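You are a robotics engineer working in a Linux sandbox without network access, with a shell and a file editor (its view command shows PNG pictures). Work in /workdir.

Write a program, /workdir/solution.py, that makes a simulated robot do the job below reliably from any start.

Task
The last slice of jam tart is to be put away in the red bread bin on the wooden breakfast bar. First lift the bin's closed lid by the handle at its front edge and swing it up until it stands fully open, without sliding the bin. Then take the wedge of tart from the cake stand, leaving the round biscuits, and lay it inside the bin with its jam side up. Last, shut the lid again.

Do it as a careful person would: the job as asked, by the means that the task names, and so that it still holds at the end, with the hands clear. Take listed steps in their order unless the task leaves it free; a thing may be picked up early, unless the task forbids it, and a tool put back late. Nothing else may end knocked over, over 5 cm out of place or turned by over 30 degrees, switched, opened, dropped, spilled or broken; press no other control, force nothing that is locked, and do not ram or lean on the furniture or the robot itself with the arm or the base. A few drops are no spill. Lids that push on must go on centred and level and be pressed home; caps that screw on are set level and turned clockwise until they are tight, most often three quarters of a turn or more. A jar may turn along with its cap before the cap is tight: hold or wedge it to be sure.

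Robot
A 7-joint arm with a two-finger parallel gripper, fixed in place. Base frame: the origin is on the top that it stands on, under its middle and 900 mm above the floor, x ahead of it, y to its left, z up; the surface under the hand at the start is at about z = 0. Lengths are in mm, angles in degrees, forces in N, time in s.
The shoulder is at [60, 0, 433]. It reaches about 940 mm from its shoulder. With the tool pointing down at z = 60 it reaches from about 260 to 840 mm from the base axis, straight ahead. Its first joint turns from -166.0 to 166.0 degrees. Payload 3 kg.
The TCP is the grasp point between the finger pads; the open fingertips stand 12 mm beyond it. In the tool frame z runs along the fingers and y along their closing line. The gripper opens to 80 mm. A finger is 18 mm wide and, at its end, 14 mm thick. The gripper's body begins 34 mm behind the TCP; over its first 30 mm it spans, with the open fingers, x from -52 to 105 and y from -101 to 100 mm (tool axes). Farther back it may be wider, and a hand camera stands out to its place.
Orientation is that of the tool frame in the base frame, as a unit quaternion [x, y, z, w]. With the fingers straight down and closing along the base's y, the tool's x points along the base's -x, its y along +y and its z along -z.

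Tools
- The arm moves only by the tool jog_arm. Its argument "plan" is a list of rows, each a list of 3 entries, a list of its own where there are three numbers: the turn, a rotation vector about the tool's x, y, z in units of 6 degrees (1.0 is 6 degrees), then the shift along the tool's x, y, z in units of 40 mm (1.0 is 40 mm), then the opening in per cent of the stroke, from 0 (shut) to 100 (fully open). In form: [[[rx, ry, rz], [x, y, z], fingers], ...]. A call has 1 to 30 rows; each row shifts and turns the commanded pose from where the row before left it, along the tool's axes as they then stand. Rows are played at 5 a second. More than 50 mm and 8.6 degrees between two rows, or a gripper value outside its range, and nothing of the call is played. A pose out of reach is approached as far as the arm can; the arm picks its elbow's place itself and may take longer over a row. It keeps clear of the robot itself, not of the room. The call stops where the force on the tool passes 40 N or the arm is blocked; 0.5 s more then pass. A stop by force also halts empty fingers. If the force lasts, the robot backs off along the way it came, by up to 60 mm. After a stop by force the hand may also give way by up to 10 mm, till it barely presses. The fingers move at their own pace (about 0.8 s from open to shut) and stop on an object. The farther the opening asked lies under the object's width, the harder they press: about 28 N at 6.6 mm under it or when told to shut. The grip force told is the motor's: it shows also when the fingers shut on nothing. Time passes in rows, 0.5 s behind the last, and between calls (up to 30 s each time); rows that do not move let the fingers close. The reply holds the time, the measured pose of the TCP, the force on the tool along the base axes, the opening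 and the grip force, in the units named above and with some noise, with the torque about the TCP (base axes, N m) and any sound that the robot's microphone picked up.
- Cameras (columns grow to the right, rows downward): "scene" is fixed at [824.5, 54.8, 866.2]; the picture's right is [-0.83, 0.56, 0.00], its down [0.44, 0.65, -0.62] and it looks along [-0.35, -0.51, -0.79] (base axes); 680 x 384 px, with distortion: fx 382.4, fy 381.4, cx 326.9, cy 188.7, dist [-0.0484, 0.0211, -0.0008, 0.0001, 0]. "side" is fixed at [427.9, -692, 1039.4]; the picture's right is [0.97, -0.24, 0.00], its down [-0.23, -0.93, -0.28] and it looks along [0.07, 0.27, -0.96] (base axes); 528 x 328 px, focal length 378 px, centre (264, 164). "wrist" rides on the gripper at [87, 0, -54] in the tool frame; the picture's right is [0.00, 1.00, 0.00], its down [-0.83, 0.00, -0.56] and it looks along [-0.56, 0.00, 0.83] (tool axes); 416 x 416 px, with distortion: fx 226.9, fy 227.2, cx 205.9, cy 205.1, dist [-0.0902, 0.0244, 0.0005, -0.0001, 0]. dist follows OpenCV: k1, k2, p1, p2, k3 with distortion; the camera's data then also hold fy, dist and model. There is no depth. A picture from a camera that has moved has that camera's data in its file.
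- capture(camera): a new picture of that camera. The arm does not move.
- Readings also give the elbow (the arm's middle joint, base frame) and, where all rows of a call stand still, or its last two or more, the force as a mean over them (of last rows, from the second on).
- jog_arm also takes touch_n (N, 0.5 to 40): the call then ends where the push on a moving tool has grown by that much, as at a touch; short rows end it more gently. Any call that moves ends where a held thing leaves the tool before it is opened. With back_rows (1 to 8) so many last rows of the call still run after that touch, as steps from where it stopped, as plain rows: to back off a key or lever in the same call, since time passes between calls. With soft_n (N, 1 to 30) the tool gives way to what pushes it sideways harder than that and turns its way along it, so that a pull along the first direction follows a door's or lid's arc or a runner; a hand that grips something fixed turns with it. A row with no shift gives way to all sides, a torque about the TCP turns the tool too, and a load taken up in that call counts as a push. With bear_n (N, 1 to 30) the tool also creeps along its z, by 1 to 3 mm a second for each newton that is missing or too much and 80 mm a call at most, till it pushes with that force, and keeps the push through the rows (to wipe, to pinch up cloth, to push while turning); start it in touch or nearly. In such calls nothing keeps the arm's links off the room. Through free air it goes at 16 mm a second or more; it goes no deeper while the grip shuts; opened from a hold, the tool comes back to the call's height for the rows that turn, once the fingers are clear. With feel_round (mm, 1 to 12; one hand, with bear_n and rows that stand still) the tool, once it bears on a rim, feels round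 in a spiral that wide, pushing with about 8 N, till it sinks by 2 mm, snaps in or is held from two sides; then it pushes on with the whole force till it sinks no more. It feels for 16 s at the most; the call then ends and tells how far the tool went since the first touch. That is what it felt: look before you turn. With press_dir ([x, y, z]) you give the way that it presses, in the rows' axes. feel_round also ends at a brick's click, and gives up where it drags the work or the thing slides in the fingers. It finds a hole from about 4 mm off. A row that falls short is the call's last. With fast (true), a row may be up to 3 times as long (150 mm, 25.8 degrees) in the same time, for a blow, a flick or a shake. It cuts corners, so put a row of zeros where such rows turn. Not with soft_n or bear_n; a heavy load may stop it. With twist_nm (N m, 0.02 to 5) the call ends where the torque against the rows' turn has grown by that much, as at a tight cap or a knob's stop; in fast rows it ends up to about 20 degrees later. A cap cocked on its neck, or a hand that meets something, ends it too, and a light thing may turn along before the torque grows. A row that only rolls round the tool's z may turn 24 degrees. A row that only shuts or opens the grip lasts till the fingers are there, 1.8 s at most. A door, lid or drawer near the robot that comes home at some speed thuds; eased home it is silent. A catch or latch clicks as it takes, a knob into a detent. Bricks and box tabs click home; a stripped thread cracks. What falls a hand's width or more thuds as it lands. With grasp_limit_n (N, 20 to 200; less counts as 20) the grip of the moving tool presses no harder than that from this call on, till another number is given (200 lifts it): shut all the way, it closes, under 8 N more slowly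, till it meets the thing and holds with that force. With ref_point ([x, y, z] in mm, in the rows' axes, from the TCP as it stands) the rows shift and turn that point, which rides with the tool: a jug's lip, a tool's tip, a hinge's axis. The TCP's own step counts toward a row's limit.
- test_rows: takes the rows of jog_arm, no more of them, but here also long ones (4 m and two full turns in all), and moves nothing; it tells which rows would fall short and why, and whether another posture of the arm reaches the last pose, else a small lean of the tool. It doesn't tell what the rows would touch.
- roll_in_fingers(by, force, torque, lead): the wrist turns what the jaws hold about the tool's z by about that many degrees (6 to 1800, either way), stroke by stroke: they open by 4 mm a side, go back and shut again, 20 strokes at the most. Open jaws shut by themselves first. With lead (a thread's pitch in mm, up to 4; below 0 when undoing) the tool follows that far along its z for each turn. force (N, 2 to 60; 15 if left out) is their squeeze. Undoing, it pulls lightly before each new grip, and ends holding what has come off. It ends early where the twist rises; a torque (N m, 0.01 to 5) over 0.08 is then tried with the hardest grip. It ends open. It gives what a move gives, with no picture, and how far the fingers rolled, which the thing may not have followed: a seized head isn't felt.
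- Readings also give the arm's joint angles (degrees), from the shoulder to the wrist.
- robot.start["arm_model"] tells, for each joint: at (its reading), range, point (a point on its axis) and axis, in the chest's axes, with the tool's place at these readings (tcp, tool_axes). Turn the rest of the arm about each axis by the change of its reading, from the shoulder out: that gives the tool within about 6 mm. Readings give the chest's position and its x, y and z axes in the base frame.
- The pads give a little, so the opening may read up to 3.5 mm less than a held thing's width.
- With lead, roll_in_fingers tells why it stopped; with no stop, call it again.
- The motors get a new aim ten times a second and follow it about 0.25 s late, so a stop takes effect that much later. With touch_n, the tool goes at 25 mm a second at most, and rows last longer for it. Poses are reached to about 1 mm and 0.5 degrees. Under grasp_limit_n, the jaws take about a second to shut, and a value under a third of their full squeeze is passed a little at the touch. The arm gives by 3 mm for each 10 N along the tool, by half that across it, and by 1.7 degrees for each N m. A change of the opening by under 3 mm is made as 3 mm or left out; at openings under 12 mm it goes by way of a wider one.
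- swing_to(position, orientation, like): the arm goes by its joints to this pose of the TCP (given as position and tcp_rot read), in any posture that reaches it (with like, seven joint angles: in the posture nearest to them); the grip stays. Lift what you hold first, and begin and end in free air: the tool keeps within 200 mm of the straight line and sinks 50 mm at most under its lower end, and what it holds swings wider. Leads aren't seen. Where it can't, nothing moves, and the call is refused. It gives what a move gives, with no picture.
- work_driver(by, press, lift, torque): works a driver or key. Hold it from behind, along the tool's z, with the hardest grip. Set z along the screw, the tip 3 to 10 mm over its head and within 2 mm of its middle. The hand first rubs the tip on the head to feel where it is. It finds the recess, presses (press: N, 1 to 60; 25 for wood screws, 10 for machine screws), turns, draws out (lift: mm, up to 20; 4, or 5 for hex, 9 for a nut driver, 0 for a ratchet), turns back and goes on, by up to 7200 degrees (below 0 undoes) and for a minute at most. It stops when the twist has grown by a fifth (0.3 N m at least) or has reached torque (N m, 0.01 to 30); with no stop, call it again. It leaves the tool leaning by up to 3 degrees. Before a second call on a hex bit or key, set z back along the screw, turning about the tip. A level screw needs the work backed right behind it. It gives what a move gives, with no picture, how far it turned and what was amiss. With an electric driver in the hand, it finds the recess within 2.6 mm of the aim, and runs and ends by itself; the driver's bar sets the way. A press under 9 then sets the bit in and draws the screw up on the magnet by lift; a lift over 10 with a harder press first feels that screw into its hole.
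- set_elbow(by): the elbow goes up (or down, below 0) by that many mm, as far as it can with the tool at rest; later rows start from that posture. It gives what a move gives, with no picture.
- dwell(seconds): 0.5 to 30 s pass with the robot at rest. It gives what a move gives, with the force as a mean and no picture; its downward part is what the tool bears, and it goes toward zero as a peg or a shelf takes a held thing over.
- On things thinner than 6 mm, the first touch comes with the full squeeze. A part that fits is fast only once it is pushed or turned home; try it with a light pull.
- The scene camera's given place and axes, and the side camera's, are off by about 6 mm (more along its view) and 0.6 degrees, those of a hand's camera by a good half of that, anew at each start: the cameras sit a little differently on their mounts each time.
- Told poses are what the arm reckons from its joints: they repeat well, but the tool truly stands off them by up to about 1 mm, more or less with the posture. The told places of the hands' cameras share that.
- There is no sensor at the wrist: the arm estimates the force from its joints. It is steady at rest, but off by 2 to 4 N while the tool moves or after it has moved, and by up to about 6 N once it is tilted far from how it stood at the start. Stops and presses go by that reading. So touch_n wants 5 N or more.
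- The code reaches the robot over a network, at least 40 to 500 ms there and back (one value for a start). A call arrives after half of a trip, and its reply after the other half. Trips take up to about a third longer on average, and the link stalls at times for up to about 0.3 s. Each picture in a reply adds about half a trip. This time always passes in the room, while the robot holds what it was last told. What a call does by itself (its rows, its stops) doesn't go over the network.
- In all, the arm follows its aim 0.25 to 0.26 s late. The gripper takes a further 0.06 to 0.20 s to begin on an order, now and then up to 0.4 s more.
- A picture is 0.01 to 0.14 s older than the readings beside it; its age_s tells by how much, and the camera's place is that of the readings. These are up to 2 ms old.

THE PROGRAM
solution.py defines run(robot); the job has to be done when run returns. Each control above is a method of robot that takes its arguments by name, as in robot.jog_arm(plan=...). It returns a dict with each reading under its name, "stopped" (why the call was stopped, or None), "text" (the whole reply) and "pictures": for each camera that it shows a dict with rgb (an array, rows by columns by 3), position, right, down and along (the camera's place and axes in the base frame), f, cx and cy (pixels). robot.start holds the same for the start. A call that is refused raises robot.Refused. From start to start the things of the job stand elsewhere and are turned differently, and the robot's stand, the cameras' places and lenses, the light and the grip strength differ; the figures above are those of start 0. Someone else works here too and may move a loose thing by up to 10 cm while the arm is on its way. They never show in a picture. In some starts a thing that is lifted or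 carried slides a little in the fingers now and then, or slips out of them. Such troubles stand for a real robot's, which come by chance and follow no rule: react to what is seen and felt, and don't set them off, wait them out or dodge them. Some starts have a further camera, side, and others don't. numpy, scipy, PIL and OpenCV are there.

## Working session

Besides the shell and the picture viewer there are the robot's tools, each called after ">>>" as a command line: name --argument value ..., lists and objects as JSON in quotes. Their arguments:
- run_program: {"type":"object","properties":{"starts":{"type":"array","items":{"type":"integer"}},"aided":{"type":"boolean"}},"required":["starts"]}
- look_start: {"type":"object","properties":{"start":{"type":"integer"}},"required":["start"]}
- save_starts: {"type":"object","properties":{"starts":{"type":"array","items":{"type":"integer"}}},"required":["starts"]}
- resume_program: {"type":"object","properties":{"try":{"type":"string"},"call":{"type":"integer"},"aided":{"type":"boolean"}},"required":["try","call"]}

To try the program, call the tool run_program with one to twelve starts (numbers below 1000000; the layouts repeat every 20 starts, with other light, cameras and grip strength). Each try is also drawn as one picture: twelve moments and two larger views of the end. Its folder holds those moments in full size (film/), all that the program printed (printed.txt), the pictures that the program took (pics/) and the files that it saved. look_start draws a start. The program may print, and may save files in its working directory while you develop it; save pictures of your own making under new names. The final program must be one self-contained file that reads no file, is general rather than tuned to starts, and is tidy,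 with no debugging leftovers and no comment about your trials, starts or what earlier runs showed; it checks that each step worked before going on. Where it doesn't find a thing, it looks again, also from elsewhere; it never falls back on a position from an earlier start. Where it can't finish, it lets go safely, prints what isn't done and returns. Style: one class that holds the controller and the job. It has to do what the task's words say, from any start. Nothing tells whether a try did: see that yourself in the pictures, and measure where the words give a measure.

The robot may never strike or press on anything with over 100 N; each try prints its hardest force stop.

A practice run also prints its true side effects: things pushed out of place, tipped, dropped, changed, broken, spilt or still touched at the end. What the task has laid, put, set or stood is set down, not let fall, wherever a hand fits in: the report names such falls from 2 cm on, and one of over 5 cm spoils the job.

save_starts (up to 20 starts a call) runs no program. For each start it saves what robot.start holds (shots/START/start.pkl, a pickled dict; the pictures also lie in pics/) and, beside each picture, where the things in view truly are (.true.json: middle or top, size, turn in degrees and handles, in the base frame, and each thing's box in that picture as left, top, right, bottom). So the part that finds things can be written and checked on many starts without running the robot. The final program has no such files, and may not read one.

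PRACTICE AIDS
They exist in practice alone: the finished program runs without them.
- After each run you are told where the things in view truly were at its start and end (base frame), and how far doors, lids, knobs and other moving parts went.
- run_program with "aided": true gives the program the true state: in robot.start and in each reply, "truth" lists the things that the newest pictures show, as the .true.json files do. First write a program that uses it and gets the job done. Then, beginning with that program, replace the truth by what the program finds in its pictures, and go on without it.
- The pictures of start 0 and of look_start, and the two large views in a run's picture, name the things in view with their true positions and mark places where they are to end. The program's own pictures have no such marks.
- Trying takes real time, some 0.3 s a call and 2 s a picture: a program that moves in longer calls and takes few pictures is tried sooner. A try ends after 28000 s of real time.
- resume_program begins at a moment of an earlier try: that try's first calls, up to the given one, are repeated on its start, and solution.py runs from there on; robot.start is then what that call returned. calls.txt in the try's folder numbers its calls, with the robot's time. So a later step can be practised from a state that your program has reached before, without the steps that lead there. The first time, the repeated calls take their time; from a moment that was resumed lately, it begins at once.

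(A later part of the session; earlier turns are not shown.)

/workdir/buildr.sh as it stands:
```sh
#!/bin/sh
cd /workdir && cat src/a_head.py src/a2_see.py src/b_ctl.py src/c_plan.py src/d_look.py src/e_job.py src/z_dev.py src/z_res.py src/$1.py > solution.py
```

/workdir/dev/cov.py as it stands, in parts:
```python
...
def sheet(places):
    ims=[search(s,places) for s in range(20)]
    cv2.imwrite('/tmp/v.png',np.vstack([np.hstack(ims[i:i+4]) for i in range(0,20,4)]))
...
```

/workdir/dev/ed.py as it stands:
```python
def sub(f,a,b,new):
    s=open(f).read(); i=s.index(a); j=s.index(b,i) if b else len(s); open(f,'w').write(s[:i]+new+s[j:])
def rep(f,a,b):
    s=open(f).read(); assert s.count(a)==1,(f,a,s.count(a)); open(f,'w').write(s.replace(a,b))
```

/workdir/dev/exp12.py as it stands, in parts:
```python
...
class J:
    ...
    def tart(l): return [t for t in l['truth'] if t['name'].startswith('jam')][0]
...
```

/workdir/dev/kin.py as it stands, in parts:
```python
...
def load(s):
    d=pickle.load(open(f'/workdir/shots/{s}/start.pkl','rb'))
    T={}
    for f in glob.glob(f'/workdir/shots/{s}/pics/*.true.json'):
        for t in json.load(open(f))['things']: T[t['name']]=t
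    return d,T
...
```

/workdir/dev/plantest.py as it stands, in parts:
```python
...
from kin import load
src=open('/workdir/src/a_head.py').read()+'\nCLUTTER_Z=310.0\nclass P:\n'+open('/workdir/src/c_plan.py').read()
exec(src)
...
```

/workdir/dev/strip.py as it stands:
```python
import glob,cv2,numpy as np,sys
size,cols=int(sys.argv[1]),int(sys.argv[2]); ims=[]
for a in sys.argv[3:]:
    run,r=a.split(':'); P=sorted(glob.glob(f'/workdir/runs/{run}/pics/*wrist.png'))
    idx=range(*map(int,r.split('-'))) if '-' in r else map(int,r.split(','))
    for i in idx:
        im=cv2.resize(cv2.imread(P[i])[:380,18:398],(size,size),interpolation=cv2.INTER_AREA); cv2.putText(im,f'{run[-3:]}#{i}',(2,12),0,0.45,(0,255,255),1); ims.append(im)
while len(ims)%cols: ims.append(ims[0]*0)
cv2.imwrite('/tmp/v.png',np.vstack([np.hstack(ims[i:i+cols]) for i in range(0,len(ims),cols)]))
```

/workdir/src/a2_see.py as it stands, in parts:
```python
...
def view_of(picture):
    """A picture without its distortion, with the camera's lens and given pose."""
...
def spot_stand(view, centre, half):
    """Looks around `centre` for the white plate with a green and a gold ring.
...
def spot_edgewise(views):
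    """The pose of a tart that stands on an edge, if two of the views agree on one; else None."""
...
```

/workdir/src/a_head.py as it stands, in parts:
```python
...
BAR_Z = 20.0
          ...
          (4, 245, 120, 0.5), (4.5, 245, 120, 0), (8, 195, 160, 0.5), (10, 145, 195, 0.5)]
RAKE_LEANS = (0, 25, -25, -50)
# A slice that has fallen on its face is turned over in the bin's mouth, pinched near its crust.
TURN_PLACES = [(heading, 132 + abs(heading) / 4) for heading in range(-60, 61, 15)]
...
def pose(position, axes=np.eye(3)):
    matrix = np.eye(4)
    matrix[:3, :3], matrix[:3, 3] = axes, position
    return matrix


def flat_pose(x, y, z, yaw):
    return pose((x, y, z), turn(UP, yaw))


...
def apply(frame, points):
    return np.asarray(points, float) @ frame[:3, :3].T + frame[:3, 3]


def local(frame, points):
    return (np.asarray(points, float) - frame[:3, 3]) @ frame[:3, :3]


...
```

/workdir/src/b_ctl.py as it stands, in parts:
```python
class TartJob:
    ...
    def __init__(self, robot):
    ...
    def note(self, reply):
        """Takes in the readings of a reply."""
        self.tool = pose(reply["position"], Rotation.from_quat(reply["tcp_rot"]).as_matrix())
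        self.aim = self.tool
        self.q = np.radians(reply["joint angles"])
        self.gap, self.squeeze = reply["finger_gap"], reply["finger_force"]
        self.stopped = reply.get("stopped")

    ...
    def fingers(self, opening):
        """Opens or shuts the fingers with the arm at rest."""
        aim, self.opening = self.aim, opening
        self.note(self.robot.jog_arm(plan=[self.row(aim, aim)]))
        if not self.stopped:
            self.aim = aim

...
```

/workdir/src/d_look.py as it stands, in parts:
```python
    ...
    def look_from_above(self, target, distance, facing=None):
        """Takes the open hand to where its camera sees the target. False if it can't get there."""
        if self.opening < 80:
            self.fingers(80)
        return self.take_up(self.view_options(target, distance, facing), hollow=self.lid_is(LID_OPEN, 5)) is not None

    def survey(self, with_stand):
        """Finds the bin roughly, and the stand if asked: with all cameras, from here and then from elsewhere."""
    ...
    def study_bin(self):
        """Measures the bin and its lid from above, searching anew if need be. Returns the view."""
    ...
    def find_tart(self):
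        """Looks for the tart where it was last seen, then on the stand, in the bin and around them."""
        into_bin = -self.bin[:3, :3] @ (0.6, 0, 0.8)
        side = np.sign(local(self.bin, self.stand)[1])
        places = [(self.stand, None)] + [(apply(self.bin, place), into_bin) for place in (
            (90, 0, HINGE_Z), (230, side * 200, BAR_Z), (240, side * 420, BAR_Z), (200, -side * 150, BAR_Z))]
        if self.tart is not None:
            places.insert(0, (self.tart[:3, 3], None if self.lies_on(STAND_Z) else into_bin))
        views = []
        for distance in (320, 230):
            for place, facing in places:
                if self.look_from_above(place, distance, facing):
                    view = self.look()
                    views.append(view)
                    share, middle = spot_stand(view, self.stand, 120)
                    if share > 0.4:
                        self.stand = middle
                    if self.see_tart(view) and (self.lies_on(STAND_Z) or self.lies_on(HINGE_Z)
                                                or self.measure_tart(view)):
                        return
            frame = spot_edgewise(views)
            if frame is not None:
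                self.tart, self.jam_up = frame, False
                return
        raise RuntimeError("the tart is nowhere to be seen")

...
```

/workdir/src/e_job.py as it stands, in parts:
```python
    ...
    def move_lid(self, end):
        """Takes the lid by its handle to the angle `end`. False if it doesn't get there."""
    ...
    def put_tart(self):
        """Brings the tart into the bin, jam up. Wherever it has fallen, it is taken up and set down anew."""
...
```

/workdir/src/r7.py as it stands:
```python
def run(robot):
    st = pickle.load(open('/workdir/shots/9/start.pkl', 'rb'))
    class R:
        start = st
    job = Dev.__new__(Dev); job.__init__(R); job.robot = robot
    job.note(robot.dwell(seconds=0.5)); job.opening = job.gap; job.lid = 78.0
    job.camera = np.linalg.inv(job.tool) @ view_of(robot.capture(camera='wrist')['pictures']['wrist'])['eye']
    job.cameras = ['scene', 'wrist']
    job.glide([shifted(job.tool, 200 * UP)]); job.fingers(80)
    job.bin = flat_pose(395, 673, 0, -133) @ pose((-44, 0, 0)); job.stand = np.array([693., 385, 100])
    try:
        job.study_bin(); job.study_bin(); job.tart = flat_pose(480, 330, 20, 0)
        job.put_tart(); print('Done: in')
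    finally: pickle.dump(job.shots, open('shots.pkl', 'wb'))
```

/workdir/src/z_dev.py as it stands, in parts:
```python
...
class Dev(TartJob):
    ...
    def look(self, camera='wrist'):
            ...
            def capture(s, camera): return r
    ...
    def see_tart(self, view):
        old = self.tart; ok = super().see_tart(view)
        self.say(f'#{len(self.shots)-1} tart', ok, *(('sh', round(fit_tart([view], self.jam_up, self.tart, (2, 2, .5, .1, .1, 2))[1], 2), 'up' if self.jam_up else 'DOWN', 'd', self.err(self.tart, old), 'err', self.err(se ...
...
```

View /tmp/v.png

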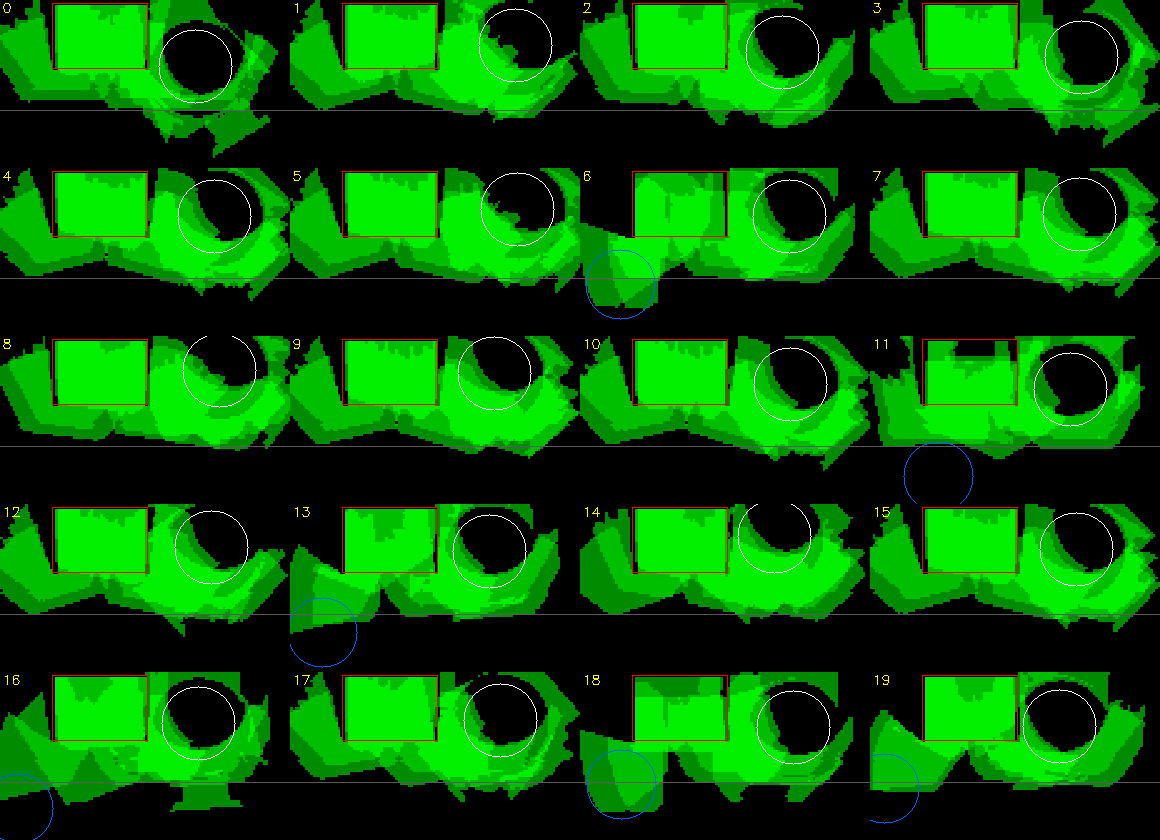

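```bash
cd /workdir/dev && cat > cov2.py <<'EOF'
exec(open('/workdir/dev/cov.py').read().split("\nif __name__")[0])
def new(p,side):
    into=-p.bin[:3,:3]@(0.6,0,0.8)
    pl=[(p.stand,None)]+[(apply(p.bin,(x,side*y,20)),into if x<300 else None) for x,y in ((90,0),(230,200),(310,0),(240,420),(200,-150),(370,220),(370,440))]
    return [(a,b,d) for d in (320,230) for a,b in pl]
sheet(new)
EOF
time python3 cov2.py
```

```text
0 []
1 []
2 []
3 []
4 []
5 []
6 []
7 []
8 []
9 []
10 []
11 []
12 []
13 []
14 []
15 []
16 []
17 []
18 []
19 []
real	1m18.096s
user	1m13.265s
sys	0m4.088s
```

View /tmp/v.png

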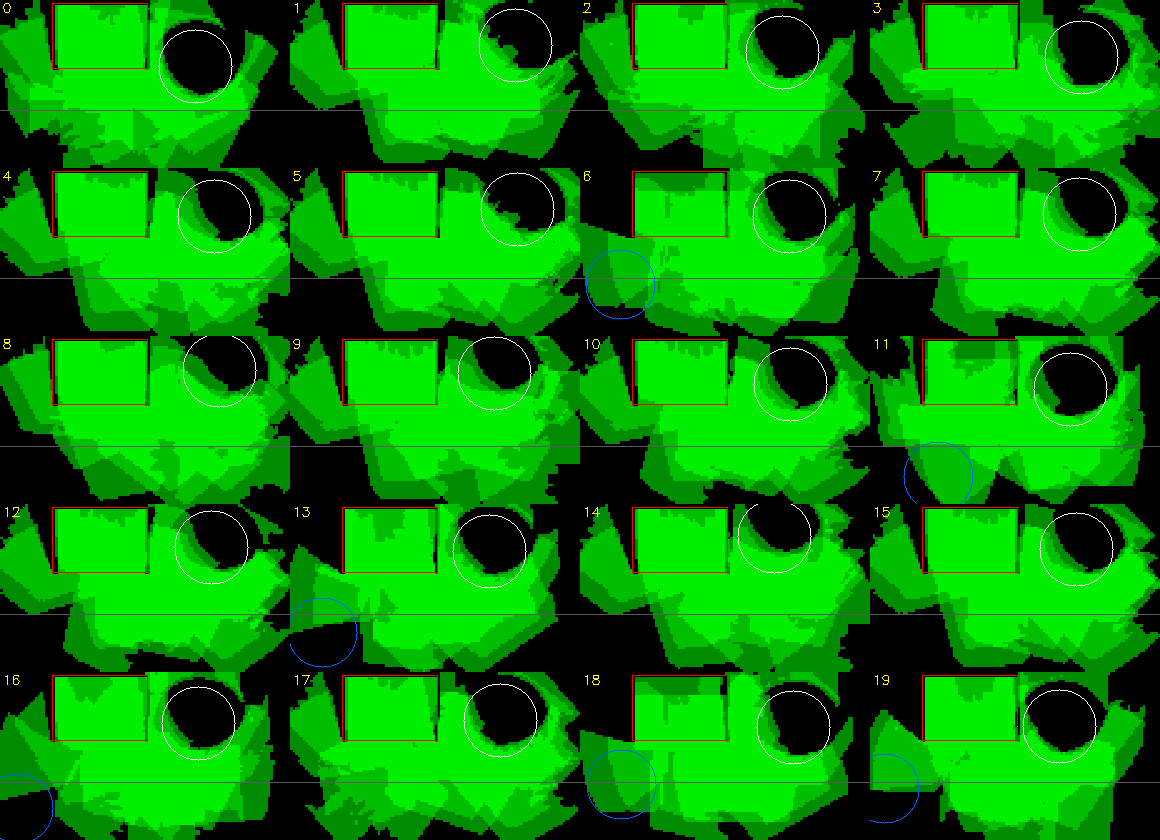

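```bash
cd /workdir && python3 - <<'EOF'
import sys; sys.path.insert(0,'dev')
from ed import *
rep('src/a_head.py','''RAKE_LEANS = (0, 25, -25, -50)
''','''# Where a fallen slice is looked for, in the bin's frame with y toward the stand: (x, y, slant toward the bin).
SEARCH_PLACES = [(90, 0, 37), (230, 200, 37), (310, 0, 0), (240, 420, 37), (200, -150, 37),
                 (370, 220, 0), (370, 440, 0)]
RAKE_LEANS = (0, 25, -25, -50)
''')
EOF
grep -n "facing\|into_bin" src/*.py | grep -v "^src/[rx]"
```

```text
src/c_plan.py:191:    def view_options(self, target, distance, facing=None):
src/c_plan.py:192:        """Poses from which the hand's camera sees the target above the fingers, best along `facing`."""
src/c_plan.py:198:            cost = 5 * abs(reach - 1) + 4 * np.linalg.norm(sight - (-UP if facing is None else facing))
src/d_look.py:30:    def look_from_above(self, target, distance, facing=None):
src/d_look.py:34:        return self.take_up(self.view_options(target, distance, facing), hollow=self.lid_is(LID_OPEN, 5)) is not None
src/d_look.py:138:        into_bin = -self.bin[:3, :3] @ (0.6, 0, 0.8)
src/d_look.py:140:        places = [(self.stand, None)] + [(apply(self.bin, place), into_bin) for place in (
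src/d_look.py:143:            places.insert(0, (self.tart[:3, 3], None if self.lies_on(STAND_Z) else into_bin))
src/d_look.py:146:            for place, facing in places:
src/d_look.py:147:                if self.look_from_above(place, distance, facing):
```

```bash
cd /workdir && python3 - <<'EOF'
import sys; sys.path.insert(0,'dev')
from ed import *
sub('src/a_head.py','# Where a fallen slice is looked for','RAKE_LEANS','''# Where a fallen slice is looked for: x and y in the bin's frame, with y counted toward the stand.
SEARCH_ON_BAR = [(90, 0), (230, 200), (240, 420), (200, -150)]
SEARCH_ON_COUNTER = [(310, 0), (370, 220), (370, 440)]
''')
sub('src/d_look.py','        places = [(self.stand, None)] +','        if self.tart is not None:\n            places.insert','''        places = [(self.stand, None)]
        places += [(apply(self.bin, (x, side * y, BAR_Z)), into_bin) for x, y in SEARCH_ON_BAR]
        places += [(apply(self.bin, (x, side * y, 0)), None) for x, y in SEARCH_ON_COUNTER]
''')
EOF
sed -n 134,165p src/d_look.py; cat src/r7.py
cat > src/r8.py <<'EOF'
def run(robot):
    st = pickle.load(open('/workdir/shots/5/start.pkl', 'rb'))
    class R:
        start = st
    job = Dev.__new__(Dev); job.__init__(R); job.robot = robot
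    job.note(robot.dwell(seconds=0.5)); job.opening = job.gap; job.lid = 78.0
    job.camera = np.linalg.inv(job.tool) @ view_of(robot.capture(camera='wrist')['pictures']['wrist'])['eye']
    job.cameras = ['scene', 'wrist']
    job.fingers(80)
    job.bin = flat_pose(396, 700, 0, -137) @ pose((-44, 0, 0)); job.stand = np.array([735., 320, 100])
    try:
        job.study_bin(); job.study_bin(); job.tart = job.bin @ flat_pose(140, 0, 30, 0)
        job.put_tart(); print('in', job.move_lid(0.0))
    finally: pickle.dump(job.shots, open('shots.pkl', 'wb'))
EOF
./buildr.sh r8
```

```text
        return share > 0.45

    def find_tart(self):
        """Looks for the tart where it was last seen, then on the stand, in the bin and around them."""
        into_bin = -self.bin[:3, :3] @ (0.6, 0, 0.8)
        side = np.sign(local(self.bin, self.stand)[1])
        places = [(self.stand, None)]
        places += [(apply(self.bin, (x, side * y, BAR_Z)), into_bin) for x, y in SEARCH_ON_BAR]
        places += [(apply(self.bin, (x, side * y, 0)), None) for x, y in SEARCH_ON_COUNTER]
        if self.tart is not None:
            places.insert(0, (self.tart[:3, 3], None if self.lies_on(STAND_Z) else into_bin))
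        views = []
        for distance in (320, 230):
            for place, facing in places:
                if self.look_from_above(place, distance, facing):
                    view = self.look()
                    views.append(view)
                    share, middle = spot_stand(view, self.stand, 120)
                    if share > 0.4:
                        self.stand = middle
                    if self.see_tart(view) and (self.lies_on(STAND_Z) or self.lies_on(HINGE_Z)
                                                or self.measure_tart(view)):
                        return
            frame = spot_edgewise(views)
            if frame is not None:
                self.tart, self.jam_up = frame, False
                return
        raise RuntimeError("the tart is nowhere to be seen")

    def see_held(self, taken, pinch=BALANCE):
        """How the tart, once at `taken` in the tool frame, sits between the fingers now: by how many degrees
        its crust has tipped down, how far its lowest point has sunk, and how well that matches the view."""
def run(robot):
    st = pickle.load(open('/workdir/shots/9/start.pkl', 'rb'))
    class R:
        start = st
    job = Dev.__new__(Dev); job.__init__(R); job.robot = robot
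    job.note(robot.dwell(seconds=0.5)); job.opening = job.gap; job.lid = 78.0
    job.camera = np.linalg.inv(job.tool) @ view_of(robot.capture(camera='wrist')['pictures']['wrist'])['eye']
    job.cameras = ['scene', 'wrist']
    job.glide([shifted(job.tool, 200 * UP)]); job.fingers(80)
    job.bin = flat_pose(395, 673, 0, -133) @ pose((-44, 0, 0)); job.stand = np.array([693., 385, 100])
    try:
        job.study_bin(); job.study_bin(); job.tart = flat_pose(480, 330, 20, 0)
        job.put_tart(); print('Done: in')
    finally: pickle.dump(job.shots, open('shots.pkl', 'wb'))
```

>>> resume_program --try "058_start205" --call 217 --aided true

```text
start 205: the program ran to its end; ended at 430 s after 81 calls; force stops 0; side effects: none; picture: runs/059_start205/film.png
truly, at the start (base frame, mm): bread bin lid middle [348.0, 655.0, 136.0], turned to -0.0 degrees (shut 0.0, open 78.0); jam tart slice middle [710.0, 272.0, 109.0], turned -35.0 degrees; bread bin middle [396.0, 700.0, 113.0], turned -47.0 degrees; nutcracker lever middle [-61.0, 347.0, 180.0], turned to 0.1 degrees (shut 0.0, open 55.0)
truly, at the end (base frame, mm): bread bin lid middle [348.0, 655.0, 136.0], turned to -0.0 degrees (shut 0.0, open 78.0); jam tart slice middle [351.0, 657.0, 39.0], turned 75.0 degrees; bread bin middle [396.0, 700.0, 113.0], turned -47.0 degrees; lever nutcracker middle [-41.0, 316.0, 39.0], turned 33.0 degrees; walnut middle [183.0, 179.0, 21.0], turned 48.0 degrees; walnut middle [139.0, 172.0, 21.0], turned 172.0 degrees; nut dish middle [153.0, 154.0, 14.0], turned -47.0 degrees; walnut middle [159.0, 149.0, 21.0], turned -45.0 degrees
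truly, parts that move: bread bin lid turns from 0 (shut) to 78 (open) degrees: -0 at the start, -0 to 78 on the way, -0 at the end; nutcracker lever turns from 0 (shut) to 55 (open) degrees: 0.1 at the start, 0.1 to 0.1 on the way, 0.1 at the end; calculator divide key slides from 0 (shut) to 3 (open) mm: -0 at the start, -0 to -0 on the way, -0 at the end; calculator key 9 slides from 0 (shut) to 3 (open) mm: -0 at the start, -0 to -0 on the way, -0 at the end; calculator key 8 slides from 0 (shut) to 3 (open) mm: -0 at the start, -0 to -0 on the way, -0 at the end; calculator key 7 slides from 0 (shut) to 3 (open) mm: -0 at the start, -0 to -0 on the way, -0 at the end; calculator times key slides from 0 (shut) to 3 (open) mm: -0 at the start, -0 to -0 on the way, -0 at the end; calculator key 6 slides from 0 (shut) to 3 (open) mm: -0 at the start, -0 to -0 on the way, -0 at the end
in True
```

```bash
cd /workdir && cut -c1-170 runs/059_start205/log.txt; python3 dev/strip.py 210 6 059_start205:2-$(ls runs/059_start205/pics/*wrist.png | wc -l)
```

```text
309 #0 bin True lid 78.0 d [ 0.  -2.1  0.5] err [-0.1 -2.   0.   0.5] 78.0
310 #1 bin True lid 78.0 d [ 0.2 -0.1  0. ] err [ 0.1 -2.1  0.   0.5] 78.0
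312 #2 tart False
318 #3 tart False
324 #4 tart False
329 #5 tart False
334 #6 tart False
339 #7 tart False
343 #8 tart True sh 0.94 up d [191.9  -8.3 -30.  168.9] err [-1.9  0.6 -0.5  0.3]
352 measured True [330.8  -7.5   0. ] head 169 up [0. 0.] true tilt 0 err [-0.6  0.1 -0.5  0.7]
357 grip 1.0 12 [ 41. 105. 245.  56.   0.]
357 #11 tart True sh 0.93 up d [ 1.4 -0.4  0.  -0.1] err [ 0.8 -0.2 -0.5  0.6]
358 #12 tart True sh 0.96 up d [ 0.  -0.2  0.  -0.1] err [ 0.8 -0.4 -0.5  0.5]
360 #13 tart True sh 0.95 up d [-0.5 -0.1  0.  -0.1] err [ 0.4 -0.5 -0.5  0.4]
363 #14 held 0 0.0 m 0.69 46.9/0.0 tilt 0 slid [ 0.4 -0.5 -0.5  0.4]
363 reach True
364    stop: stopped in row 1: the held thing left the tool; th F [-0.5 -0.4  2.3]
371 pinch True W 39.8 asked 39.9 hand [ 4.  -0.3 15.1] [40.1] 34.5/10.0 39.8/5.3 40.7/0.3 39.8/0.6 40.2/1.2 40.2/1.0 40.2/1.5
374 #15 held 0 0.0 m 0.84 40.2/1.0 tilt 0 slid [ 2.7 -0.  -0.   0.2]
376 #16 held 0 0.0 m 0.84 40.2/0.7 tilt 0 slid [ 1.8  0.5 -0.   0.3]
380 #17 held 0 0.0 m 0.82 40.2/1.3 tilt 0 slid [ 2.2 -0.   0.5  0.3]
385 #18 held 0 0.0 m 0.82 40.2/1.4 tilt 0 slid [2.5 0.9 0.4 0.2]
396 #19 tart True sh 0.84 up d [-2.8  1.1  0.  -0.4] err [-1.   0.7 -0.5 -0.3]
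401 hold (1, 49, 48, 0, 0)
401 #20 bin True lid 78.0 d [-0.2 -0.2 -0.1] err [-0.1 -2.3  0.   0.4] 78.0
403 #21 bin True lid 78.0 d [-0.   0.2 -0. ] err [-0.1 -2.1  0.   0.4] 78.0
412  lid 50.0 F [1.9 2.3 5.3] 7.8/24.8
414  lid 30.0 F [0.  0.3 7. ] 8.1/25.1
417  lid 10.0 F [1.2 0.9 4.4] 7.8/25.1
421  lid 2.0 F [-0.3 -1.5  4.7] 7.8/24.9
424    stop: stopped in row 16: the force on the tool changed b F [1.  0.3 5.1]
424  lid 0.0 F [1.  0.3 5.1] 7.8/24.8
426    stop: stopped in row 5: the force on the tool changed by F [1.1 0.4 5.2]
426  lid 0.0 F [1.1 0.4 5.2] 7.8/25.0
430 #22 bin True lid 0.0 d [-0.1  0.  -0. ] err [-0.2 -2.1  0.   0.4] -0.0
```

View /tmp/v.png

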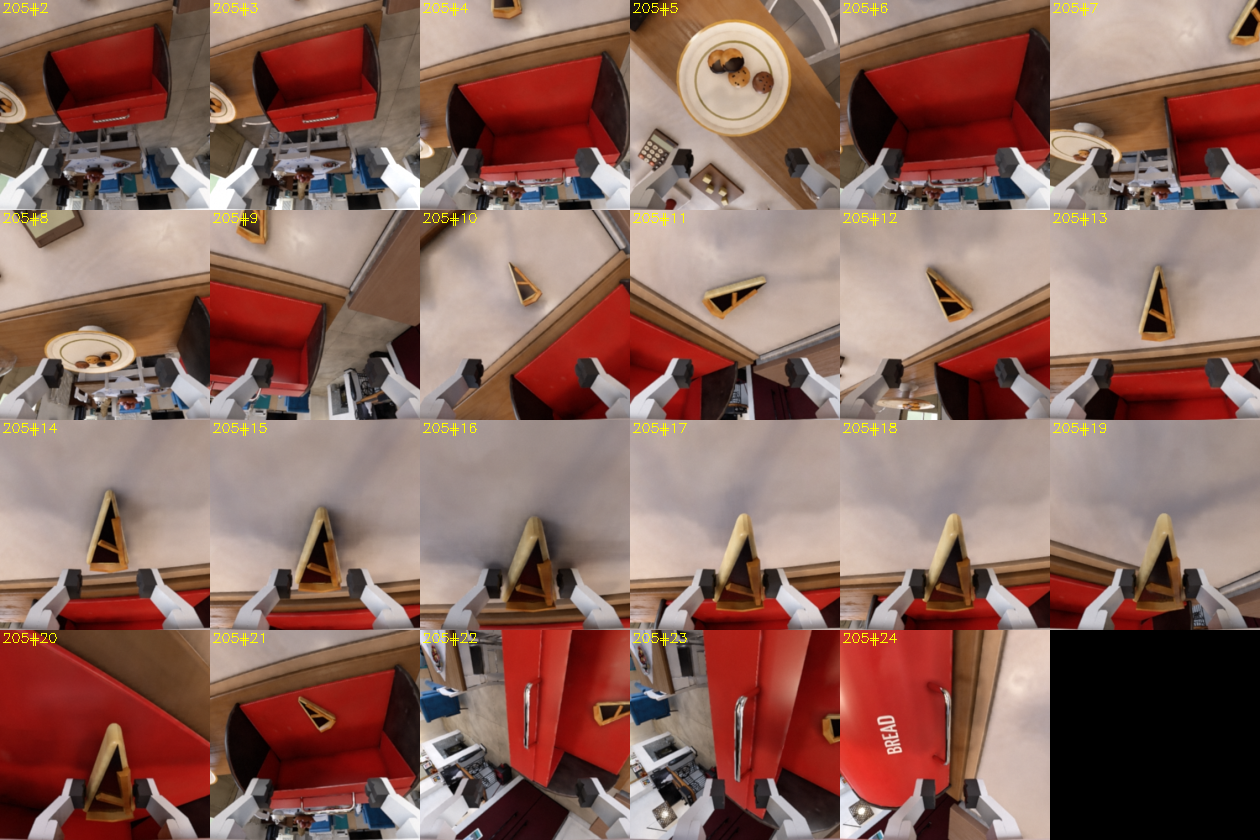

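```bash
cd /workdir && cat > src/r9.py <<'EOF'
def run(robot):
    job = Dev.__new__(Dev); job.__init__(robot)
    job.survey(with_stand=True); job.study_bin()
    side = np.sign(local(job.bin, job.stand)[1]); views = []; out = []
    for d in (320, 230):
        for x, y in SEARCH_ON_COUNTER:
            if not job.look_from_above(apply(job.bin, (x, side * y, 0)), d): out.append('noview'); continue
            v = job.look(); views.append(v); job.tart = None
            out.append(f'{job.tart[:3, 3].round()} {job.jam_up}' if job.see_tart(v) else '-'); job.tart = None
            share, middle = spot_stand(v, job.stand, 120)
            if share > 0.4: out.append(f'stand{np.linalg.norm(middle - job.stand):.0f}')
    e = spot_edgewise(views)
    print(*out, 'edge', None if e is None else (e[:3, 3].round(), e[2, 2].round(2)))
EOF
./buildr.sh r9
```

```text
(no output)
```

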